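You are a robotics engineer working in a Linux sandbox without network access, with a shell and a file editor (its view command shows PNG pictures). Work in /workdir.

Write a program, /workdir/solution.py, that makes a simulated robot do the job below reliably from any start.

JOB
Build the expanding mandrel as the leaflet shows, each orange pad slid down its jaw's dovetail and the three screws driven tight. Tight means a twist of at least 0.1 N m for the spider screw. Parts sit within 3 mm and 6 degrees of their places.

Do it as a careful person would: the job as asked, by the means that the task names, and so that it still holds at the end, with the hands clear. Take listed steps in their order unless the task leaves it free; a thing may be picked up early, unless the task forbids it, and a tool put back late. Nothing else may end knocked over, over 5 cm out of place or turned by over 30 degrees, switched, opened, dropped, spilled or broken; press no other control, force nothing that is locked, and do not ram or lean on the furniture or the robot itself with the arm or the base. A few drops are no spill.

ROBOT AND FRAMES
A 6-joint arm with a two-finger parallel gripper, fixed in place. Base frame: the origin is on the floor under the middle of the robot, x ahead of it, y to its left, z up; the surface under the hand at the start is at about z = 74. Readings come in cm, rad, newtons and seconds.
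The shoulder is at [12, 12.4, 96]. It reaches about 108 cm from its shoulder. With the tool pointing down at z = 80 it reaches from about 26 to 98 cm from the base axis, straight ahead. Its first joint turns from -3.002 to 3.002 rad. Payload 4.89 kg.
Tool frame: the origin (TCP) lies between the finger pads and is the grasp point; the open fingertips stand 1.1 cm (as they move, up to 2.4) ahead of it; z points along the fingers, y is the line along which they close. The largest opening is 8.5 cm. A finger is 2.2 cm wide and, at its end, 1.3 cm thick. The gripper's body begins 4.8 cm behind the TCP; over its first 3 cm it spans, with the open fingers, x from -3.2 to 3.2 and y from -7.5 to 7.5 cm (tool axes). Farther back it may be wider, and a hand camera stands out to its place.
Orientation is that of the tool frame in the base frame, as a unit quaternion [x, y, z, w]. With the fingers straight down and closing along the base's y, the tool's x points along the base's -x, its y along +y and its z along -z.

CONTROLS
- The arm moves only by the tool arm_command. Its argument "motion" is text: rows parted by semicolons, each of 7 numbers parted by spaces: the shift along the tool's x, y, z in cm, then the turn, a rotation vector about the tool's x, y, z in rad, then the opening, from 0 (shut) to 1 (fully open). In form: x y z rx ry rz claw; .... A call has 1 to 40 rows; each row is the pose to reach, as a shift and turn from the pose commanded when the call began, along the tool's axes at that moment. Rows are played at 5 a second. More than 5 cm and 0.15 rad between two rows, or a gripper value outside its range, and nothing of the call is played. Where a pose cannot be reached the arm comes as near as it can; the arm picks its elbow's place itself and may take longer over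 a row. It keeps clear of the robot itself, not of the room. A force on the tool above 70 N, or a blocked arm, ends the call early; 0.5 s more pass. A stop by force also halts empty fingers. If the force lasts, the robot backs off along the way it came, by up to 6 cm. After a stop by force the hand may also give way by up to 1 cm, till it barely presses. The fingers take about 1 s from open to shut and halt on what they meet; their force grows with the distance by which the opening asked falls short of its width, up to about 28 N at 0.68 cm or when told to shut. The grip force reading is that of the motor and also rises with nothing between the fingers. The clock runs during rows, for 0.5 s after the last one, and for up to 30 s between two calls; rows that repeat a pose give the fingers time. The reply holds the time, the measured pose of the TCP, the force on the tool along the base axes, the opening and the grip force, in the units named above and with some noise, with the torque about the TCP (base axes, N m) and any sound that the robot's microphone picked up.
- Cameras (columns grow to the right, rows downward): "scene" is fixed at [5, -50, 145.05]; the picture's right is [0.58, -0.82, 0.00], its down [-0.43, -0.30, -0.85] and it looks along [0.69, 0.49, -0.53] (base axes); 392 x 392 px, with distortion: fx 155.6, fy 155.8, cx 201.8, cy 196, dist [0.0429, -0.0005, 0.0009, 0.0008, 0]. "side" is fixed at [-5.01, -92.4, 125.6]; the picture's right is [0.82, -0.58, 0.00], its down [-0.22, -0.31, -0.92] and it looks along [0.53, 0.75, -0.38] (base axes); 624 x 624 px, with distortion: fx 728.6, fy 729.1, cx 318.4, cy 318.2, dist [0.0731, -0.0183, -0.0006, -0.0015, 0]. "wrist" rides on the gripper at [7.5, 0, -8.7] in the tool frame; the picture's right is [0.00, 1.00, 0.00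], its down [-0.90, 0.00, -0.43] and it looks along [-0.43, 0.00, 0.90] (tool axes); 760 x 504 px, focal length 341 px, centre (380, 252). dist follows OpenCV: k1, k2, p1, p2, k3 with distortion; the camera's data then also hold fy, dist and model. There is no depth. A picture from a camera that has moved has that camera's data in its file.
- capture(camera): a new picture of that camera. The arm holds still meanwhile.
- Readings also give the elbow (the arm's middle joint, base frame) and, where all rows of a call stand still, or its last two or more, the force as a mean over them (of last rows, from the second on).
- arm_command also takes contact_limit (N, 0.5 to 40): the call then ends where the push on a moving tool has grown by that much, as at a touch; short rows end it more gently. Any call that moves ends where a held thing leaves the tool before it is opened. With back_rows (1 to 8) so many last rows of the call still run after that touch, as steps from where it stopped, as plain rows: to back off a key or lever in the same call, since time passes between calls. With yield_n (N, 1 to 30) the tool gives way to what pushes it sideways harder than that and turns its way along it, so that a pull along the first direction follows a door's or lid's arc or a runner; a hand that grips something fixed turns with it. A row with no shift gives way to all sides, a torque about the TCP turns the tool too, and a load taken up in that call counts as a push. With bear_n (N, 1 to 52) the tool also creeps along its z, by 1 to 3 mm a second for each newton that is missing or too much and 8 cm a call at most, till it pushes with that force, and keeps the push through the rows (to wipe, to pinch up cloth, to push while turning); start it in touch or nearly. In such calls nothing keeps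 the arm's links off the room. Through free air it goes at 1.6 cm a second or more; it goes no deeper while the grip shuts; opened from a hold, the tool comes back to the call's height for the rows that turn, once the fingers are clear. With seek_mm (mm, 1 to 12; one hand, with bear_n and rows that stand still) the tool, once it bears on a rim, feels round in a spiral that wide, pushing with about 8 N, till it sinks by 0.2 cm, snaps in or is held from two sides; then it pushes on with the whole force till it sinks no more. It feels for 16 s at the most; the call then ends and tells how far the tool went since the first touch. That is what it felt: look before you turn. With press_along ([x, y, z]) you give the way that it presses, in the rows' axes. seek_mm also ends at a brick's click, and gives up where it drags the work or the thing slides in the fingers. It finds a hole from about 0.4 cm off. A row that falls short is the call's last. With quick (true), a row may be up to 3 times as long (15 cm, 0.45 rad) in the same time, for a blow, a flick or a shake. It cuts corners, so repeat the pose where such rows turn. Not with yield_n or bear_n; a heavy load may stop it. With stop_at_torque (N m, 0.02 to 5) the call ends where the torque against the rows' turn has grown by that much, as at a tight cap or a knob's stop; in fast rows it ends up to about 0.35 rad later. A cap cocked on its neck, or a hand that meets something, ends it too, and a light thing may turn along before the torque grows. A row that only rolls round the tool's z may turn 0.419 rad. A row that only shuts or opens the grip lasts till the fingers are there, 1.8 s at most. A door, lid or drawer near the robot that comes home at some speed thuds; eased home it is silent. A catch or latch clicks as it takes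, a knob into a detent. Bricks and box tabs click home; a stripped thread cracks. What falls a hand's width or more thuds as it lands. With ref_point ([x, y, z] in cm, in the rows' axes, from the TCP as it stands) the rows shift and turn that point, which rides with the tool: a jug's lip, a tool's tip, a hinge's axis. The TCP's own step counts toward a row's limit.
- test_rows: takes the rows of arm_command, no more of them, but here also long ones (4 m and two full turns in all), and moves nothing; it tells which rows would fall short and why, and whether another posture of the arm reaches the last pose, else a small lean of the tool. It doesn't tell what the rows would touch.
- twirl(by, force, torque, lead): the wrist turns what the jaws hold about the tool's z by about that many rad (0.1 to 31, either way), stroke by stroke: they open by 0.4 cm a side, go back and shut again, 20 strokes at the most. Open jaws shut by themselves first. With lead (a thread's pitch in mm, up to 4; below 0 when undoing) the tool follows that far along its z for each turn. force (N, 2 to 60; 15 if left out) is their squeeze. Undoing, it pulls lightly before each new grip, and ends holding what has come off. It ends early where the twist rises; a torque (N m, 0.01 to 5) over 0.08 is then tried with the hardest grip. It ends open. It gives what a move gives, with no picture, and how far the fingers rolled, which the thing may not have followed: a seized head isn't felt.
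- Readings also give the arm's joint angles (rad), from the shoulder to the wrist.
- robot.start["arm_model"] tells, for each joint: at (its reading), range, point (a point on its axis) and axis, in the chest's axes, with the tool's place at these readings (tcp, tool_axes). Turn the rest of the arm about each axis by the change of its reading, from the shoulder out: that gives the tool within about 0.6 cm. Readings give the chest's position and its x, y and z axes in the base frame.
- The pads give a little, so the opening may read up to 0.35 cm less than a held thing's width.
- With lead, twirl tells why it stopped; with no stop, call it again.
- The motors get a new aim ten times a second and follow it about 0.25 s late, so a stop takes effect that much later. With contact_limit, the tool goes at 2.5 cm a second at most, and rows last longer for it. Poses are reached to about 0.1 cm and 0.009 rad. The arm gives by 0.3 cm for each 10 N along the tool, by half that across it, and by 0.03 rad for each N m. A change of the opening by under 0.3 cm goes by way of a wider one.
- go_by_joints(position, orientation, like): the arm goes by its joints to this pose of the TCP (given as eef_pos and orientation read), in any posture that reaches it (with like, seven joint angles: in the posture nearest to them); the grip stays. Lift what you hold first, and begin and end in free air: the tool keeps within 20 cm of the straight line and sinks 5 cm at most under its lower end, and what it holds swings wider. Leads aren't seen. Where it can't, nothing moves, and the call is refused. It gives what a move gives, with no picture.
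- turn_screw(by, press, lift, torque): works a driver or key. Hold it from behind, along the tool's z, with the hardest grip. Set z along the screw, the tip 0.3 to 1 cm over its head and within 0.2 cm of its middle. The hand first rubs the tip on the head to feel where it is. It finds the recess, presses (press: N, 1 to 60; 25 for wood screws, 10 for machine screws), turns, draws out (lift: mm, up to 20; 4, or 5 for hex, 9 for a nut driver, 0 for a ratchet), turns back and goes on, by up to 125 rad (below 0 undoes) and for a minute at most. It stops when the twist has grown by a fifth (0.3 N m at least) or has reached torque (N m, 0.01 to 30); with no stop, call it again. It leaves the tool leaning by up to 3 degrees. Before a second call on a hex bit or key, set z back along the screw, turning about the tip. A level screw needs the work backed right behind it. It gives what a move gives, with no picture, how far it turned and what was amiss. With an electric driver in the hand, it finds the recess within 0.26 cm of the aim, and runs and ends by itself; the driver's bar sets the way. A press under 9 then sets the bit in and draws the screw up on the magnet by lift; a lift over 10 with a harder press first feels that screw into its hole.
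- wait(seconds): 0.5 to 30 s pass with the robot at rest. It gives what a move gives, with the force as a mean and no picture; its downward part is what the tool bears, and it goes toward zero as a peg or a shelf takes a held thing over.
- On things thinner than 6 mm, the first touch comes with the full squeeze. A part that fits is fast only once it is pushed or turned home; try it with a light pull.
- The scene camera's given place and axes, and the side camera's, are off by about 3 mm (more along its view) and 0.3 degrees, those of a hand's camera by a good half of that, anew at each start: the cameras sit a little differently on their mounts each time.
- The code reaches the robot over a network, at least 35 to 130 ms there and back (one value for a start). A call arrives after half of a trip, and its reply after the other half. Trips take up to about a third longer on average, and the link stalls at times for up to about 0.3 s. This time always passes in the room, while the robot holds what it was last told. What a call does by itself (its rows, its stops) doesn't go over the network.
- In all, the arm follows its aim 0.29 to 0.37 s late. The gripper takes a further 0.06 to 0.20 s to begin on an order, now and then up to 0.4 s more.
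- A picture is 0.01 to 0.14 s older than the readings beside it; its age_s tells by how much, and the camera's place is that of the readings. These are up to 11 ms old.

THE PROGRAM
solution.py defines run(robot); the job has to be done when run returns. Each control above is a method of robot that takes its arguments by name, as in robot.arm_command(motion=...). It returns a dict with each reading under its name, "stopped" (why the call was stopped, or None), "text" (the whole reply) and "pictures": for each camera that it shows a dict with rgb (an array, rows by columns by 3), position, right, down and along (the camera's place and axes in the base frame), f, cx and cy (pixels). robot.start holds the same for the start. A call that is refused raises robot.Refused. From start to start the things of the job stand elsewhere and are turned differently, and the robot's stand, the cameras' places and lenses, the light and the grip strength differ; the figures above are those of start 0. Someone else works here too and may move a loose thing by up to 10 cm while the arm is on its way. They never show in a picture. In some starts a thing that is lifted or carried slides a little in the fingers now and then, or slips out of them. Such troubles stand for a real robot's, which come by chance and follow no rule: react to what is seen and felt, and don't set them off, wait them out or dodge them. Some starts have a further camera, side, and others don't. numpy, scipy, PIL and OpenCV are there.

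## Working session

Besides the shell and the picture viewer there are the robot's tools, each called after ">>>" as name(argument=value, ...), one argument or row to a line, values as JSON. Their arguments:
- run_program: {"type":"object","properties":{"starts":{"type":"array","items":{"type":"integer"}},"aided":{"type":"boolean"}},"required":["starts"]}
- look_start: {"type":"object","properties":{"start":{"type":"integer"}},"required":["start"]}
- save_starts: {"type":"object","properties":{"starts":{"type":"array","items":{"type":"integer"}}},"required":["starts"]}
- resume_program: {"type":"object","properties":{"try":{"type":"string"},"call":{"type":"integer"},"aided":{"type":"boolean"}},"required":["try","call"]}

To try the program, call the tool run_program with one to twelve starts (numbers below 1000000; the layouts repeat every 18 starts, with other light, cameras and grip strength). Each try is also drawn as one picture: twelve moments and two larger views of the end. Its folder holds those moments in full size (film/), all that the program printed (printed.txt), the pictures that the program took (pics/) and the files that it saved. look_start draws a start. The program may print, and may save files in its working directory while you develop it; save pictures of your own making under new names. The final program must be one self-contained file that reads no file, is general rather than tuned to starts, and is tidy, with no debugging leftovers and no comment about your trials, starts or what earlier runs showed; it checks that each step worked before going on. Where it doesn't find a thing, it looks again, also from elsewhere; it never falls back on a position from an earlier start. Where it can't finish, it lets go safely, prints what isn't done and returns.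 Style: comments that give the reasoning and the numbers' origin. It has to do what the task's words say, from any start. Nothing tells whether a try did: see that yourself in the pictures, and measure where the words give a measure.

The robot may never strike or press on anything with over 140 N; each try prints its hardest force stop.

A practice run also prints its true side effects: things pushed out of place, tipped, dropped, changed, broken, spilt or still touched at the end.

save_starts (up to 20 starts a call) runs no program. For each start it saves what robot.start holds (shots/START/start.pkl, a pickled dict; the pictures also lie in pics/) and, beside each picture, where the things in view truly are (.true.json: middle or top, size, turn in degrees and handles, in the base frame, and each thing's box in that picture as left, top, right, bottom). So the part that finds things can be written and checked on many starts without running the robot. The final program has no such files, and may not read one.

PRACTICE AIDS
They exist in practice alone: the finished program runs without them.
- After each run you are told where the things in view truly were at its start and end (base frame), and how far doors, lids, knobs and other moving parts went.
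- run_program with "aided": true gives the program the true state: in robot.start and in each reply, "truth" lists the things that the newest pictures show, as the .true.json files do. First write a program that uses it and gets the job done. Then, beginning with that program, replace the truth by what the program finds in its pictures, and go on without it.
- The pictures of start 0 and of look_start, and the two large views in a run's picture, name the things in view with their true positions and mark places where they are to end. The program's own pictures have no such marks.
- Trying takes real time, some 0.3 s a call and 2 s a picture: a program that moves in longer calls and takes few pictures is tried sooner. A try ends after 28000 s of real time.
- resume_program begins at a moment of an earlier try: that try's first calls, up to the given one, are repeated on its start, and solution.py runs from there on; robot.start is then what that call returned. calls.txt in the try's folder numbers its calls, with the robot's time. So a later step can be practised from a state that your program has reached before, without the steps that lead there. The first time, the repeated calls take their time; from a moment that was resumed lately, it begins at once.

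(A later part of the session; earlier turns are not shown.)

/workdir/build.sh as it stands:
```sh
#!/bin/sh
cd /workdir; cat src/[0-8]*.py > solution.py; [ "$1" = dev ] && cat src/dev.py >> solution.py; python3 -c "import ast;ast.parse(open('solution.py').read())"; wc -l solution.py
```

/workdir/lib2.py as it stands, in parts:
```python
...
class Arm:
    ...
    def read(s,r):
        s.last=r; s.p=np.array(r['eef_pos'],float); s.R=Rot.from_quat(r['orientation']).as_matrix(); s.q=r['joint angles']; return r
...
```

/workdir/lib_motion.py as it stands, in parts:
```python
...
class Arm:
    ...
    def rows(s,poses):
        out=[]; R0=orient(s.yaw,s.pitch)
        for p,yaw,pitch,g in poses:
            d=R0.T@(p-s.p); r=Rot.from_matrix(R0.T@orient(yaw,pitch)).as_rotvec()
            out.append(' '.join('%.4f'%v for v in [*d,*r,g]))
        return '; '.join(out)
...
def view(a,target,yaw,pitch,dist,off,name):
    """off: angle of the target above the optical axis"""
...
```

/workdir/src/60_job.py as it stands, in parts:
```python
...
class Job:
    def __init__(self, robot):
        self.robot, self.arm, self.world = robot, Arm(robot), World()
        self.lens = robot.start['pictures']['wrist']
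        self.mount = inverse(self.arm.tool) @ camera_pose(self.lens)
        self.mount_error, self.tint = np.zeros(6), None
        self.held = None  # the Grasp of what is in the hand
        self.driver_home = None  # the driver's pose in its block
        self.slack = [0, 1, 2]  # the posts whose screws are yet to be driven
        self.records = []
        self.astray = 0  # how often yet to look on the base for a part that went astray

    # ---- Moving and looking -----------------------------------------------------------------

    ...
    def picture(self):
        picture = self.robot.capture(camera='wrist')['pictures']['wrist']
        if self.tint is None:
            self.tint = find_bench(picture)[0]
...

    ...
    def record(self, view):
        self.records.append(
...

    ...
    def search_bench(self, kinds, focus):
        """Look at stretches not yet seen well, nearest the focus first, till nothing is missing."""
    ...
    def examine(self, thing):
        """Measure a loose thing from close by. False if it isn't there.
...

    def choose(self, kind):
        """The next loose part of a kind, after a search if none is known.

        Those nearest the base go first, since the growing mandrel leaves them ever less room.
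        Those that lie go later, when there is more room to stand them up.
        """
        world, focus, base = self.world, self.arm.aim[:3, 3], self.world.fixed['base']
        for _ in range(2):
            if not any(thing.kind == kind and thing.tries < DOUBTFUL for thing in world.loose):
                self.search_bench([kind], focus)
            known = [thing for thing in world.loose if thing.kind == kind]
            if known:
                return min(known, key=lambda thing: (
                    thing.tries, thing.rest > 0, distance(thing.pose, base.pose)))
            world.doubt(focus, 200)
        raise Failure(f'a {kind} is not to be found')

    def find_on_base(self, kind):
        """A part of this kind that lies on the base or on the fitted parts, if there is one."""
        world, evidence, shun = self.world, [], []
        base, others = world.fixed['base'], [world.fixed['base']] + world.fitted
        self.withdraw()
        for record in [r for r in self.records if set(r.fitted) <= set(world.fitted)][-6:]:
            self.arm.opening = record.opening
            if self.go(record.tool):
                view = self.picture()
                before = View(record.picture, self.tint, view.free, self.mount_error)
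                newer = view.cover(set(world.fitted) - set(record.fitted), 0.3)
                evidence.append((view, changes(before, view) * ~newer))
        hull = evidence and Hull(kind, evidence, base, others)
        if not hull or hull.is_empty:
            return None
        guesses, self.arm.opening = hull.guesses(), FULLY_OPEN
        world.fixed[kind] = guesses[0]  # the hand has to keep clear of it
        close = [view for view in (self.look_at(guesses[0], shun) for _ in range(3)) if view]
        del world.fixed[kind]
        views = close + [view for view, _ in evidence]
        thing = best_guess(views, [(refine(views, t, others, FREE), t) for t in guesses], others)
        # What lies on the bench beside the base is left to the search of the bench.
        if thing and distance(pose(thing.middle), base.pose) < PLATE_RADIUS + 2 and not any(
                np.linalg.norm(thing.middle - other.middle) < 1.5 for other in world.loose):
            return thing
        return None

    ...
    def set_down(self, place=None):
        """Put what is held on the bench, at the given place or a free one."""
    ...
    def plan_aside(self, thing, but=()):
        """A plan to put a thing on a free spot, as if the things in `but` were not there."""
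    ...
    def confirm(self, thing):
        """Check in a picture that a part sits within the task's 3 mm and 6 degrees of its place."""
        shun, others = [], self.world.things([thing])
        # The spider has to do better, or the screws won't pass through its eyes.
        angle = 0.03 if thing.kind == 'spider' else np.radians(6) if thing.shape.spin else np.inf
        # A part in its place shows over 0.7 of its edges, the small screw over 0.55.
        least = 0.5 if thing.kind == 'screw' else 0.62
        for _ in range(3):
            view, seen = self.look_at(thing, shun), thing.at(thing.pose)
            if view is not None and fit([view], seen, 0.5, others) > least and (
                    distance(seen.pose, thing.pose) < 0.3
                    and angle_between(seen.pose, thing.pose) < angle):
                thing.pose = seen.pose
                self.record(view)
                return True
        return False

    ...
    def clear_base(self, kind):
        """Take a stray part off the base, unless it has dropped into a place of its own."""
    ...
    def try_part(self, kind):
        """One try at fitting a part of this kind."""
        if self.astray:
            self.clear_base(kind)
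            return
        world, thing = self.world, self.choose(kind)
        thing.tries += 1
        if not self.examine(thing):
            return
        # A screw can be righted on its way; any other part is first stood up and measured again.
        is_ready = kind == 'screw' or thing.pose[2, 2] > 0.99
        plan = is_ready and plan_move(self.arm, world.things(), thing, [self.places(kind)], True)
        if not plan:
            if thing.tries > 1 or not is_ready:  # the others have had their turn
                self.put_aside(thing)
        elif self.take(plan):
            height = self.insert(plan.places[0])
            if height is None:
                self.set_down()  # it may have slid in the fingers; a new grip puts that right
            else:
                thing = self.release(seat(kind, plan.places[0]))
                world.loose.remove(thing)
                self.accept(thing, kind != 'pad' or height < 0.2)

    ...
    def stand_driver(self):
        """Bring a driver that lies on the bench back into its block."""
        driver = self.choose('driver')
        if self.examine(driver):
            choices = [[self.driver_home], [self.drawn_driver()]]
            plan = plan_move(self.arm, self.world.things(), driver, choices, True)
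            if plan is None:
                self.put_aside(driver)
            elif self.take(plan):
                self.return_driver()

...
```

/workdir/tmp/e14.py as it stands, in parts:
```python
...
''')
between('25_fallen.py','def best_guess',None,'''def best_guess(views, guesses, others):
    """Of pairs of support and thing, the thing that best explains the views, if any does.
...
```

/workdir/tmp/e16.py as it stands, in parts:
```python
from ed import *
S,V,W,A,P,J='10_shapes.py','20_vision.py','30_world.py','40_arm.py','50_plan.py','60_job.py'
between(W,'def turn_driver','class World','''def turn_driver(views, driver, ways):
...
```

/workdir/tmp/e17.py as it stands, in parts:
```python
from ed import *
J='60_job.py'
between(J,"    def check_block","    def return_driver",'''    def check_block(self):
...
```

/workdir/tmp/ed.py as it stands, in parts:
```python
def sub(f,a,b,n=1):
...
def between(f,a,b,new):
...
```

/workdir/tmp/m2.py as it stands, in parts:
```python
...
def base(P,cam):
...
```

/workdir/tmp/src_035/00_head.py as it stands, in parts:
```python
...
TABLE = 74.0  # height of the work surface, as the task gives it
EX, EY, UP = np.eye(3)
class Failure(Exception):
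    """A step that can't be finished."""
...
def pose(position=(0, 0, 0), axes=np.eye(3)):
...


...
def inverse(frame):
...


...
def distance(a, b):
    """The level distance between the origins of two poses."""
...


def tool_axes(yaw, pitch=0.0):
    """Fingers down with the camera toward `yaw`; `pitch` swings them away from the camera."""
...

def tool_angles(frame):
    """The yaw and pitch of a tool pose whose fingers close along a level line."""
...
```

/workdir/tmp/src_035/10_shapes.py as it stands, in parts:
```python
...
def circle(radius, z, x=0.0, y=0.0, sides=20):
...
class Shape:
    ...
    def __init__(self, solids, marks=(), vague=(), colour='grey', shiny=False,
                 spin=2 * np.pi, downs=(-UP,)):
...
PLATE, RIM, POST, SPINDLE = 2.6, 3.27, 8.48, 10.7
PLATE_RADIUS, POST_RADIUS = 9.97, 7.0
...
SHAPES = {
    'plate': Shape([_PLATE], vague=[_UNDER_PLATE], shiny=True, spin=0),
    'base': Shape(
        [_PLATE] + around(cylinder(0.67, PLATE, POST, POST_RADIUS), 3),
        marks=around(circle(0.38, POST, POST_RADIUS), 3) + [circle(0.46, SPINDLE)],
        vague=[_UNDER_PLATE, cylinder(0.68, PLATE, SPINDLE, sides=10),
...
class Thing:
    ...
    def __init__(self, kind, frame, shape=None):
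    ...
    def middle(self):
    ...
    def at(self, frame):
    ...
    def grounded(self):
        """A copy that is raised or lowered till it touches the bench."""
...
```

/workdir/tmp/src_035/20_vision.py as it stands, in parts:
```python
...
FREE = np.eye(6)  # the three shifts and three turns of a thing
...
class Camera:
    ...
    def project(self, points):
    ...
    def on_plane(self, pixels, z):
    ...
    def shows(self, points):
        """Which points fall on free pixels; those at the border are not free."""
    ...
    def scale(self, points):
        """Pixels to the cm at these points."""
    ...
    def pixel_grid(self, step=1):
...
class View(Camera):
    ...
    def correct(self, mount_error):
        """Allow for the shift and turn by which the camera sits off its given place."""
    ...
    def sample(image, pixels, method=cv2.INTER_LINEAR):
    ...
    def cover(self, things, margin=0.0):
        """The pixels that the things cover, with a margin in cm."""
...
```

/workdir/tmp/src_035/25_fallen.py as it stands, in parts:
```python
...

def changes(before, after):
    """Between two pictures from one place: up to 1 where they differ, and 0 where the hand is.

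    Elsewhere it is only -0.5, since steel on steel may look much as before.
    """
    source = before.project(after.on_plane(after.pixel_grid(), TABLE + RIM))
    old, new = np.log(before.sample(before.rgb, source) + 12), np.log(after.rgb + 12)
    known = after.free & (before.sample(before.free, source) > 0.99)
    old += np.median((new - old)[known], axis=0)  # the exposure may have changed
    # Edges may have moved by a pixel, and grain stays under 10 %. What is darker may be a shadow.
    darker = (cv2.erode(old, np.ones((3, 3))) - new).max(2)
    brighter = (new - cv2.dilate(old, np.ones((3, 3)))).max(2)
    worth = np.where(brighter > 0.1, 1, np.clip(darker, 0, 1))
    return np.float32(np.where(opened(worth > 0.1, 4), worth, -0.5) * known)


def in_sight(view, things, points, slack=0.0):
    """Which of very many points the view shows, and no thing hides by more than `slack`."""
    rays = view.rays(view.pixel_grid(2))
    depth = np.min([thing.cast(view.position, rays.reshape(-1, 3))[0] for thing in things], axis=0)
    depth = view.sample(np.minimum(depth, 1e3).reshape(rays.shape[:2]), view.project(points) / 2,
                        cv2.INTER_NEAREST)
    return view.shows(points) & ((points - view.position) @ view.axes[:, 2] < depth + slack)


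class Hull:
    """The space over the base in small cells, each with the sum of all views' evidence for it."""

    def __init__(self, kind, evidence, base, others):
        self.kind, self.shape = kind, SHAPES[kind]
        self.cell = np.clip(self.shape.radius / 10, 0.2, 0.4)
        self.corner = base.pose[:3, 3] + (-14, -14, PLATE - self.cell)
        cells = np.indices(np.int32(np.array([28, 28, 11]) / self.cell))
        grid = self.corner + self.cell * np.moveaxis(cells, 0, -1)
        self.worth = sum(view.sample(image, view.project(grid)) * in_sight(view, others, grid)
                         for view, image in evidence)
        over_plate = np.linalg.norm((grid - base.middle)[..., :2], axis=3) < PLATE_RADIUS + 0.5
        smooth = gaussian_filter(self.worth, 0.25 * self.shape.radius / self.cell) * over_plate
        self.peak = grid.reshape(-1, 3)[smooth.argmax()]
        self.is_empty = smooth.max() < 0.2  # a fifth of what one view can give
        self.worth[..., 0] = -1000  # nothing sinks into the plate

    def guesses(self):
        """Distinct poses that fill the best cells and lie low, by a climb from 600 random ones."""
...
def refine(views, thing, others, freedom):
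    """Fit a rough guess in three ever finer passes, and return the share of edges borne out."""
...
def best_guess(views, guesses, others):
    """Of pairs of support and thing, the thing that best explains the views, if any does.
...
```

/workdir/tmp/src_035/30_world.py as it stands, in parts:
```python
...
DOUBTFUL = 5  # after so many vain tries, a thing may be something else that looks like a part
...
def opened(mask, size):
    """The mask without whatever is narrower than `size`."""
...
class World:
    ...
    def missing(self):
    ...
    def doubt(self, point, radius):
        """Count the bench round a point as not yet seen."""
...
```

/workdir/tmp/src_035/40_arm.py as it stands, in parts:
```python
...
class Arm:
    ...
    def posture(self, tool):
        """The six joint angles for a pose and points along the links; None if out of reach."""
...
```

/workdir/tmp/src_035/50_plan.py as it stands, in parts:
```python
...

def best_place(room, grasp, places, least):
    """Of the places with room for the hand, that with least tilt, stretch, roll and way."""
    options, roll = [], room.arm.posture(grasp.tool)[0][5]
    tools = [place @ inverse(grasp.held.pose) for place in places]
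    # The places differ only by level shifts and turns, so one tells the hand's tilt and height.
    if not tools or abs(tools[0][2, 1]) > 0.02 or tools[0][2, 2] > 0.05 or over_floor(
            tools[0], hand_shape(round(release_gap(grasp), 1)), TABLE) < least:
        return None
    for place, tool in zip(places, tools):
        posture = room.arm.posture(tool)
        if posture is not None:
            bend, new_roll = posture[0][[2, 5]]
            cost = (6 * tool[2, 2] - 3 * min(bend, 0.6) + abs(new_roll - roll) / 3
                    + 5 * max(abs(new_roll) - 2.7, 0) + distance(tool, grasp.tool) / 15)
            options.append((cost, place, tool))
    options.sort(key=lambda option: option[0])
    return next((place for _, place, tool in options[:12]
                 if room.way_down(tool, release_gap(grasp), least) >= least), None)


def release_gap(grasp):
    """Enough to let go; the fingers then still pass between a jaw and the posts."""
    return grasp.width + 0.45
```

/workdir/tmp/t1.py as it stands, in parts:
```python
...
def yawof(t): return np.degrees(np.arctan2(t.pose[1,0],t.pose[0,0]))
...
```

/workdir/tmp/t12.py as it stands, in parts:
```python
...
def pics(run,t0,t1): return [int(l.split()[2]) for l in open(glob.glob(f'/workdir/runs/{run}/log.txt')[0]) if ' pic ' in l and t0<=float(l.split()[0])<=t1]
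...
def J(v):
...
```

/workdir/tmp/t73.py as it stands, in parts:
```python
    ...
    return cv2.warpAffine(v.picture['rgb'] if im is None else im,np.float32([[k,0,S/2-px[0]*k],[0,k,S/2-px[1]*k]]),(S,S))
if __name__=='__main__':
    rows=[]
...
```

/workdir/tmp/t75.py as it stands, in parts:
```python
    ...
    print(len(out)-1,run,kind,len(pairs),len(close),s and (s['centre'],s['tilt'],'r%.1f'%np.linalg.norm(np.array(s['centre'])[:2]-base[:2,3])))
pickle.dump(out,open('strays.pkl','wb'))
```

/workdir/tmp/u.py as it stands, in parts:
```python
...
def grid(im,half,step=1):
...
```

```bash
cd /workdir/tmp; cat > e18.py <<'EOF'
from ed import *
between('25_fallen.py','def changes(before, after):','def in_sight','''def changes(before, after):
    """Between two pictures from one place: up to 1 where something new has come into view.

    It is 0 where the hand is, and elsewhere only -0.5: steel on steel may look much as before.
    """
    source = before.project(after.on_plane(after.pixel_grid(), TABLE + RIM))
    old, new = np.log(before.sample(before.rgb, source) + 12), np.log(after.rgb + 12)
    known = after.free & (before.sample(before.free, source) > 0.99)
    old += np.median((new - old)[known], axis=0)  # the exposure may have changed
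    # Edges may have moved by a pixel, and grain stays under 10 %. What is darker may be a shadow.
    darker = (cv2.erode(old, np.ones((3, 3))) - new).max(2)
    brighter = (new - cv2.dilate(old, np.ones((3, 3)))).max(2)
    worth = np.where(brighter > 0.1, 1, np.clip(darker, 0, 1))
    changed = opened(worth > 0.1, 4)
    worth[after.classes['table']] = 0  # where something was taken away
    # A face may have the very shade of what it covers, so that only its outline has changed.
    within = ~opened(~(changed & (worth > 0) & known), FILL[0])
    return np.float32(np.select([changed, within], [worth, FILL[1]], -0.5) * known)


''')
sub('25_fallen.py','''    def __init__(self, kind, evidence, base, others):
        self.kind, self.shape = kind, SHAPES[kind]
        self.cell = np.clip(self.shape.radius / 10, 0.2, 0.4)
        self.corner = base.pose[:3, 3] + (-14, -14, PLATE - self.cell)
        cells = np.indices(np.int32(np.array([28, 28, 11]) / self.cell))
''','''    def __init__(self, kind, evidence, base, others, reach):
        self.kind, self.shape = kind, SHAPES[kind]
        self.cell = np.clip(self.shape.radius / 10, reach / 55, 0.4)
        self.corner = base.pose[:3, 3] - (reach + 3, reach + 3, self.cell)
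        cells = np.indices(np.int32(np.array([2 * reach + 6, 2 * reach + 6, 12]) / self.cell))
''')
sub('25_fallen.py','''        over_plate = np.linalg.norm((grid - base.middle)[..., :2], axis=3) < PLATE_RADIUS + 0.5
        smooth = gaussian_filter(self.worth, 0.25 * self.shape.radius / self.cell) * over_plate
''','''        away = np.linalg.norm((grid - base.middle)[..., :2], axis=3)
        is_ground = grid[..., 2] < TABLE + PLATE * (away < PLATE_RADIUS) - self.cell / 2
        smooth = gaussian_filter(self.worth, 0.25 * self.shape.radius / self.cell)
        smooth *= (away < reach) & ~is_ground
''')
sub('25_fallen.py','''        self.worth[..., 0] = -1000  # nothing sinks into the plate
''','''        self.worth[is_ground] = -1000  # nothing sinks into the plate or the bench
''')
EOF
python3 e18.py; grep -n "^PLATE\|PLATE =\|PLATE," ../src/10_shapes.py | head -3
cat > t76.py <<'EOF'
exec(open('t12.py').read())
from multiprocessing import Pool
C=pickle.load(open('strays.pkl','rb'))
def load(i):
    run,kind,pairs,close,s=C[i]
    A=[P(run,p) for p,q in pairs]; B=[P(run,q) for p,q in pairs]; j=J(B[0]); w=j.world
    for a in A: a.correct(B[0].d['error'])
    return A,B,j,w
def one(i):
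    global FILL
    run,kind,pairs,close,s=C[i]; A,B,j,w=load(i); base=w.fixed['base']; others=[base]+w.fitted
    r=s and np.linalg.norm(np.array(s['centre'])[:2]-base.pose[:2,3]); o=f"{i}{kind[:3]} r{r and round(r,1)}"
    M=[~b.cover(w.fitted[len(a.d['world']['fitted']):],.3) for a,b in zip(A,B)]
    for FILL in V:
        h=Hull(kind,[(b,changes(a,b)*m) for a,b,m in zip(A,B,M)],base,others,11)
        o+=' | '+('-' if h.is_empty else '%.1f'%(np.linalg.norm(h.peak-s['centre']) if s else 99))
    return o
V=[(1,0.),(25,0.),(25,.3),(40,.3)]
if __name__=='__main__':
    I=[int(a) for a in sys.argv[1:]]
    with Pool(2) as p:
        for o in p.imap(one,I): print(o,end=';  ',flush=True)
EOF
time OMP_NUM_THREADS=1 timeout 550 python3 t76.py 0 4 9 10 11 27 28 44 46 50 93 109 110 111 112 114 115 116 117 118 121 125 126 1 2 5 13 15 17 20 24 25 30 35 40 60 70 80 90 100 122 133
```

```text
120:PLATE, RIM, POST, SPINDLE = 2.6, 3.27, 8.48, 10.7
121:PLATE_RADIUS, POST_RADIUS = 9.97, 7.0
147:_PLATE, _UNDER_PLATE = cylinder(PLATE_RADIUS, 1.4, PLATE, sides=60), cylinder(9.3, 0, 1.4)
0spr r2.0 | 0.5 | 0.5 | 0.5 | 0.5;  4jaw r4.6 | 1.2 | 1.2 | 1.2 | 1.2;  9jaw r6.8 | 0.9 | 0.7 | 0.7 | 0.5;  10jaw r8.7 | 0.5 | 0.5 | 0.4 | 0.5;  11jaw r3.5 | 0.7 | 0.6 | 0.6 | 0.6;  27spi r7.7 | 2.3 | 2.3 | 2.3 | 2.4;  28scr r3.6 | 0.4 | 0.4 | 0.4 | 0.2;  44jaw r6.3 | 0.7 | 0.8 | 0.8 | 0.8;  46jaw r6.3 | 0.6 | 0.7 | 1.0 | 0.9;  50jaw r9.6 | 0.6 | 0.6 | 0.6 | 0.6;  93jaw r8.4 | 0.4 | 0.5 | 0.7 | 0.6;  109jaw r6.7 | 2.3 | 1.4 | 1.4 | 1.2;  110jaw r6.7 | 13.9 | 13.9 | 14.3 | 13.9;  111jaw r5.9 | 2.9 | 2.0 | 1.9 | 2.0;  112jaw r7.4 | 6.4 | 6.4 | 6.4 | 6.4;  114jaw r7.2 | 1.0 | 1.0 | 1.0 | 1.0;  115jaw r6.1 | 1.0 | 1.0 | 1.0 | 1.0;  116jaw r4.3 | 1.0 | 0.7 | 0.8 | 1.0;  117jaw r4.8 | 1.3 | 1.3 | 1.3 | 1.3;  118jaw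 r6.5 | 1.1 | 1.1 | 1.1 | 0.8;  121jaw r3.9 | 0.3 | 0.3 | 0.3 | 0.6;  125jaw r8.7 | 0.4 | 0.4 | 0.5 | 0.5;  126jaw r6.4 | 0.7 | 0.9 | 1.1 | 1.1;  1jaw r24.9 | - | - | - | -;  2jaw r12.9 | 2.3 | 4.1 | 4.1 | 4.1;  5jaw r12.4 | - | - | - | -;  13pad r13.6 | - | - | - | -;  15pad r15.0 | 6.4 | 6.4 | 6.4 | 6.4;  17pad r12.6 | 2.9 | 2.9 | 2.9 | 2.9;  20pad r20.7 | - | - | - | -;  24con r16.8 | 7.8 | 7.8 | 7.8 | 7.8;  25pad r14.0 | 4.6 | 4.6 | 4.6 | 4.6;  30jaw r31.2 | - | - | - | -;  35jaw r13.0 | 4.4 | 4.4 | 4.4 | 4.4;  40jaw r19.1 | - | - | - | -;  60con r20.9 | 13.6 | 13.6 | 13.6 | 13.6;  70pad r21.6 | - | - | - | -;  80jaw r14.7 | 6.1 | 6.1 | 6.1 | 6.1;  90jaw r17.6 | - | - | - | -;  100pad r22.1 | - | - | - | -;  122pad r14.7 | 5.9 | 5.9 | 5.9 | 6.1;  133jaw r12.4 | 3.0 | 3.0 | 3.0 | 3.0;  
real	8m34.606s
user	12m14.599s
sys	3m44.262s
```

```bash
cd /workdir/tmp; cat > t77.py <<'EOF'
exec(open('t76.py').read().replace("__name__=='__main__'","False"))
FILL=(25,.3); rows=[]
for i in map(int,sys.argv[1:]):
    run,kind,pairs,close,s=C[i]; A,B,j,w=load(i); base=w.fixed['base']; others=[base]+w.fitted
    E=[changes(a,b)*~b.cover(w.fitted[len(a.d['world']['fitted']):],.3) for a,b in zip(A,B)]
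    h=Hull(kind,list(zip(B,E)),base,others,11); print(i,pairs,h.peak,s['centre'],s['tilt'],[t.middle for t in w.fitted])
    ims=[]
    for b,e in zip(B,E):
        px=b.project(base.middle-3*UP); r=16*b.scale(base.middle); M=np.float32([[110/r,0,110-px[0]*110/r],[0,110/r,110-px[1]*110/r]])
        im=np.uint8(np.dstack([e*160+90]*3)); cv2.circle(im,tuple(np.int32(b.project(h.peak))),6,(255,0,0),-1); cv2.circle(im,tuple(np.int32(b.project(np.array(s['centre'])))),6,(0,255,0),-1)
        ims.append(np.vstack([cv2.warpAffine(im,M,(220,220)) for im in (b.picture['rgb'],im)]))
    rows.append(np.hstack(ims+[ims[0]*0]*(6-len(ims))))
cv2.imwrite('a.png',np.vstack(rows)[...,::-1])
EOF
time OMP_NUM_THREADS=1 python3 t77.py 110 112
```

```text
110 [(6, 36), (7, 37), (8, 38), (9, 39), (15, 40), (33, 41)] [65.201 22.545 80.38 ] [54.3, 31.6, 78.4] 85 [array([60.395, 28.688, 77.5  ]), array([58.755, 22.651, 78.7  ])]
112 [(7, 85), (8, 86), (9, 87), (15, 88), (33, 89)] [51.732 24.672 78.962] [53.3, 30.8, 78.2] 87 [array([60.395, 28.688, 77.5  ]), array([58.755, 22.651, 78.7  ]), array([64.985, 24.318, 78.7  ])]
real	0m14.155s
user	0m10.614s
sys	0m3.471s
```

View /workdir/tmp/a.png

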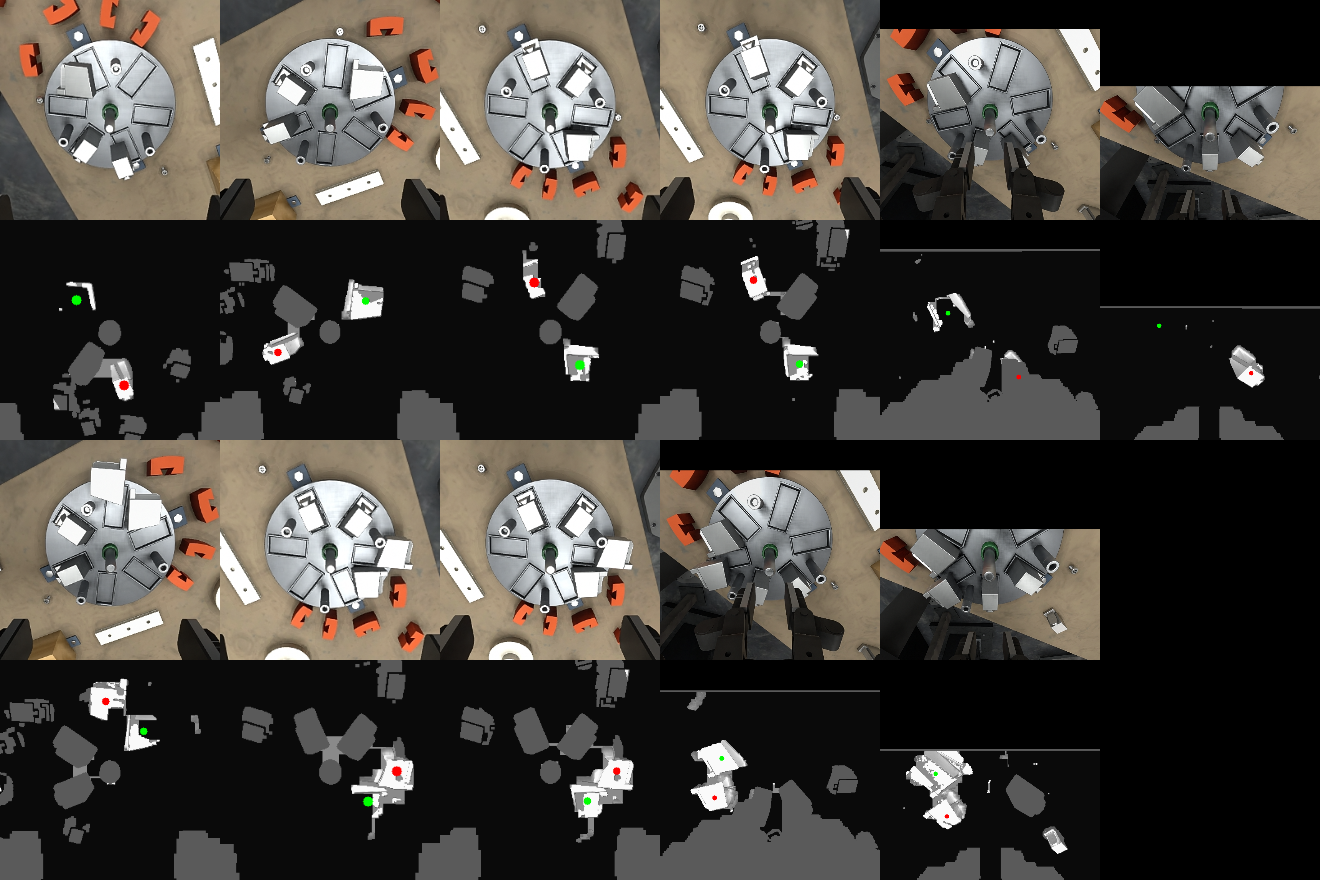

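```bash
cd /workdir/tmp; cat > e19.py <<'EOF'
from ed import *
sub('25_fallen.py','''    within = ~opened(~(changed & (worth > 0) & known), FILL[0])
    return np.float32(np.select([changed, within], [worth, FILL[1]], -0.5) * known)
''','''    within = ~opened(~(changed & (worth > 0) & known), 25)  # px; about half the size of a jaw
    return np.float32(np.select([changed, within], [worth, 0.3], -0.5) * known)
''')
sub('25_fallen.py','''    """The space over the base in small cells, each with the sum of all views' evidence for it."""''',
'''    """The space round the base in small cells, each with the sum of all views' evidence for it."""''')
sub('60_job.py','''        self.astray = 0  # how often yet to look on the base for a part that went astray
''','''        self.astray = 0  # how often yet to look on the base for a part that went astray
        self.vain_searches = 0  # of the bench, one after another
''')
between('60_job.py','    def choose(self, kind):','        base, others = world.fixed','''    def choose(self, kind):
        """The next loose part of a kind, after a search if none is known; None if that is in vain.

        Those nearest the base go first, since the growing mandrel leaves them ever less room.
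        Those that lie go later, when there is more room to stand them up.
        """
        world, focus, base = self.world, self.arm.aim[:3, 3], self.world.fixed['base']
        if not any(thing.kind == kind and thing.tries < DOUBTFUL for thing in world.loose):
            self.search_bench([kind], focus)
        known = [thing for thing in world.loose if thing.kind == kind]
        self.vain_searches = 0 if known else self.vain_searches + 1
        if self.vain_searches > 2:
            raise Failure(f'a {kind} is not to be found')
        if not known:
            world.doubt(focus, 200)
        return min(known, default=None, key=lambda thing: (
            thing.tries, thing.rest > 0, distance(thing.pose, base.pose)))

    def find_on_base(self, kind):
        """A part of this kind that lies on the base or on the fitted parts, if there is one.

        Once a search of the bench has failed, one on top of a thing near the base counts too.
        """
        world, evidence, shun = self.world, [], []
        reach = 22 if self.vain_searches else PLATE_RADIUS + 1  # the records show about 22 cm
''')
sub('60_job.py','''                newer = view.cover(set(world.fitted) - set(record.fitted), 0.3)
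''','''                newer = view.cover(set(world.fitted + world.moved) - set(record.fitted), 0.3)
''') if False else None
sub('60_job.py','Hull(kind, evidence, base, others)','Hull(kind, evidence, base, others, reach)')
sub('60_job.py','''        # What lies on the bench beside the base is left to the search of the bench.
        if thing and distance(pose(thing.middle), base.pose) < PLATE_RADIUS + 2 and not any(''','''        if thing and distance(pose(thing.middle), base.pose) < reach + 1 and not any(''')
sub('60_job.py','''                thing.pose = seen.pose
                self.record(view)
''','''                thing.pose = seen.pose
                if thing.kind not in self.world.missing():  # or a stray one might be in the picture
                    self.record(view)
''')
between('60_job.py','        if self.astray:\n            self.clear_base','        thing.tries += 1','''        if self.astray:
            return self.clear_base(kind)
        world, thing = self.world, self.choose(kind)
        if thing is None:
            self.astray = 4
            return
''')
sub('60_job.py','''                self.set_down()  # it may have slid in the fingers; a new grip puts that right
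''','''                self.set_down()  # it may have slid in the fingers; a new grip puts that right
                self.astray = 4 * (kind in world.missing())  # or a stray one may be in the way
''')
sub('60_job.py','''        if self.examine(driver):
            choices''','''        if driver and self.examine(driver):
            choices''')
between('50_plan.py','def best_place(room','    # The places differ only','''def best_place(room, grasp, places, least):
    """Of the places with room for the hand, that with least tilt, stretch, roll and way."""
    options, roll = [], room.arm.posture(grasp.tool)[0][5]
    if not grasp.exact:
        places = [levelled(place, grasp.held) for place in places]
    tools = [place @ inverse(grasp.held.pose) for place in places]
''')
sub('50_plan.py','def release_gap(grasp):','''def levelled(place, held):
    """The place, tipped by up to 15 degrees so that the fingers close along a level line."""
    tool = place @ inverse(held.pose)
    if not 0.02 < abs(tool[2, 1]) < 0.26:
        return place
    return held.at(pose(tool[:3, 3], tool_axes(*tool_angles(tool))) @ held.pose).grounded().pose


def release_gap(grasp):''')
EOF
python3 e19.py; time OMP_NUM_THREADS=1 python3 - <<'EOF'
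exec(open('t12.py').read())
for run,t0,t1,X in [('035_start227',1800,1834,(65.9,21.9)),('033_start139',1255,1273,(28.4,72.1))]:
    n=pics(run,t0,t1)[-1]; v=P(run,n); j=J(v); w=j.world
    s=[t for t in w.loose if t.kind=='screw' and np.linalg.norm(t.middle[:2]-X)<4][0]
    t=time.time(); p=j.plan_aside(s); print(run,s.middle,p and (p.grasp.cost,p.grasp.width,p.places[0][:3,3],p.places[0][2,:3]),time.time()-t)
EOF
```

```text
035_start227 [65.875 21.887 74.432] (np.float64(1.068751142899628), 1.8, array([82.194, 22.458, 74.528]), array([-0.988,  0.156,  0.   ])) 11.536473989486694
033_start139 [28.264 72.03  74.432] None 16.702056884765625
real	0m30.393s
user	0m29.391s
sys	0m0.246s
```

```bash
cd /workdir/tmp; cat > t78.py <<'EOF'
exec(open('t76.py').read().replace("__name__=='__main__'","False"))
def full(a):
    i,reach=a; t0=time.time()
    run,kind,pairs,close,s=C[i]; A,B,j,w=load(i); base=w.fixed['base']; others=[base]+w.fitted
    E=[changes(a,b)*~b.cover(w.fitted[len(a.d['world']['fitted']):],.3) for a,b in zip(A,B)]
    h=Hull(kind,list(zip(B,E)),base,others,reach)
    if h.is_empty: return f'{i} {kind} empty'
    t1=time.time(); G=h.guesses(); Cl=[P(run,n) for n in close[-3:]]; Cl=[v for v in Cl if v.shows(h.peak)]+B
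    t=best_guess(Cl,[(refine(Cl,g,others,FREE),g) for g in G],others)
    if t is None: return f'{i} {kind} none {h.peak} {s}'
    t2=time.time(); w.fixed[kind]=t; p=j.plan_aside(t)
    return f"{i} {kind} {len(G)} {t1-t0:.0f}+{t2-t1:.0f}s true {s['centre']} {s['tilt']} {s['yaw']} got {t.middle.round(1)} {np.degrees(np.arccos(t.pose[2,2])):.0f} {yawof(t):.0f} plan {p and (round(p.grasp.cost,1),p.grasp.width)}"
if __name__=='__main__':
    I=[(int(a.rstrip('w')),22 if a[-1]=='w' else 11) for a in sys.argv[1:]]
    with Pool(2) as p:
        for o in p.imap(full,I): print(o,flush=True)
EOF
time OMP_NUM_THREADS=1 timeout 500 python3 t78.py 120w 109 28 28w 114 116 50 27 0 125
```

```text
120 jaw 30 9+26s true [72.2, 39.1, 76.3] 90 -152.0 got [73.1 39.6 76.2] 99 26 plan (np.float64(1.9), 4.1)
109 jaw 30 6+19s true [54.5, 31.8, 78.4] 84 -164.0 got [54.4 31.9 78.5] 85 -164 plan (np.float64(3.4), 4.1)
28 screw 16 13+17s true [61.5, 15.4, 77.5] 0 -77.0 got [61.3 15.5 77.4] 8 41 plan (np.float64(1.6), 1.08)
28 screw 19 11+18s true [61.5, 15.4, 77.5] 0 -77.0 got [61.5 15.4 77.1] 18 128 plan None
114 jaw 30 6+28s true [64.6, 28.0, 79.4] 0 -51.0 got [64.5 28.1 79.5] 0 -52 plan (np.float64(0.0), 2.4)
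116 jaw 30 8+33s true [56.5, 35.6, 79.4] 0 134.0 got [56.5 35.6 79.5] 1 134 plan (np.float64(2.0), 4.1)
50 jaw 30 8+37s true [62.2, 20.3, 78.7] 0 -62.0 got [62.2 20.2 78.7] 1 -63 plan (np.float64(0.0), 2.4)
27 spider 9 11+21s true [63.6, 25.8, 81.7] 0 82.0 got [61.2 27.8 81.7] 1 111 plan (np.float64(0.0), 3.5)
0 spring 13 6+7s true [58.4, 19.0, 77.8] 90 157.0 got [58.3 19.  78.1] 82 140 plan (np.float64(4.1), 2.4)
125 jaw 30 7+29s true [56.7, 34.7, 78.3] 87 129.0 got [56.6 34.7 78.3] 87 128 plan (np.float64(1.1), 4.1)
real	3m42.037s
user	6m17.936s
sys	0m39.972s
```

```bash
cd /workdir; ./build.sh; awk 'length>100 {print FILENAME": "FNR}' src/[0-8]*.py; python3 -m pyflakes solution.py 2>&1 | head; grep -n -i "start[0-9 ]\|trial\|earlier run\|debug\|truth\|open(" solution.py | head; cp -r src tmp/src_036
```

```text
2253 solution.py
python3.13: No module named pyflakes
123:    return [points @ turn((start + 2 * np.pi * k / count) * UP).T for k in range(count)]
1171:        start = self.aim
2167:        """Touch a screw's head, too lightly to start the driver, till the bit is in the recess.
```

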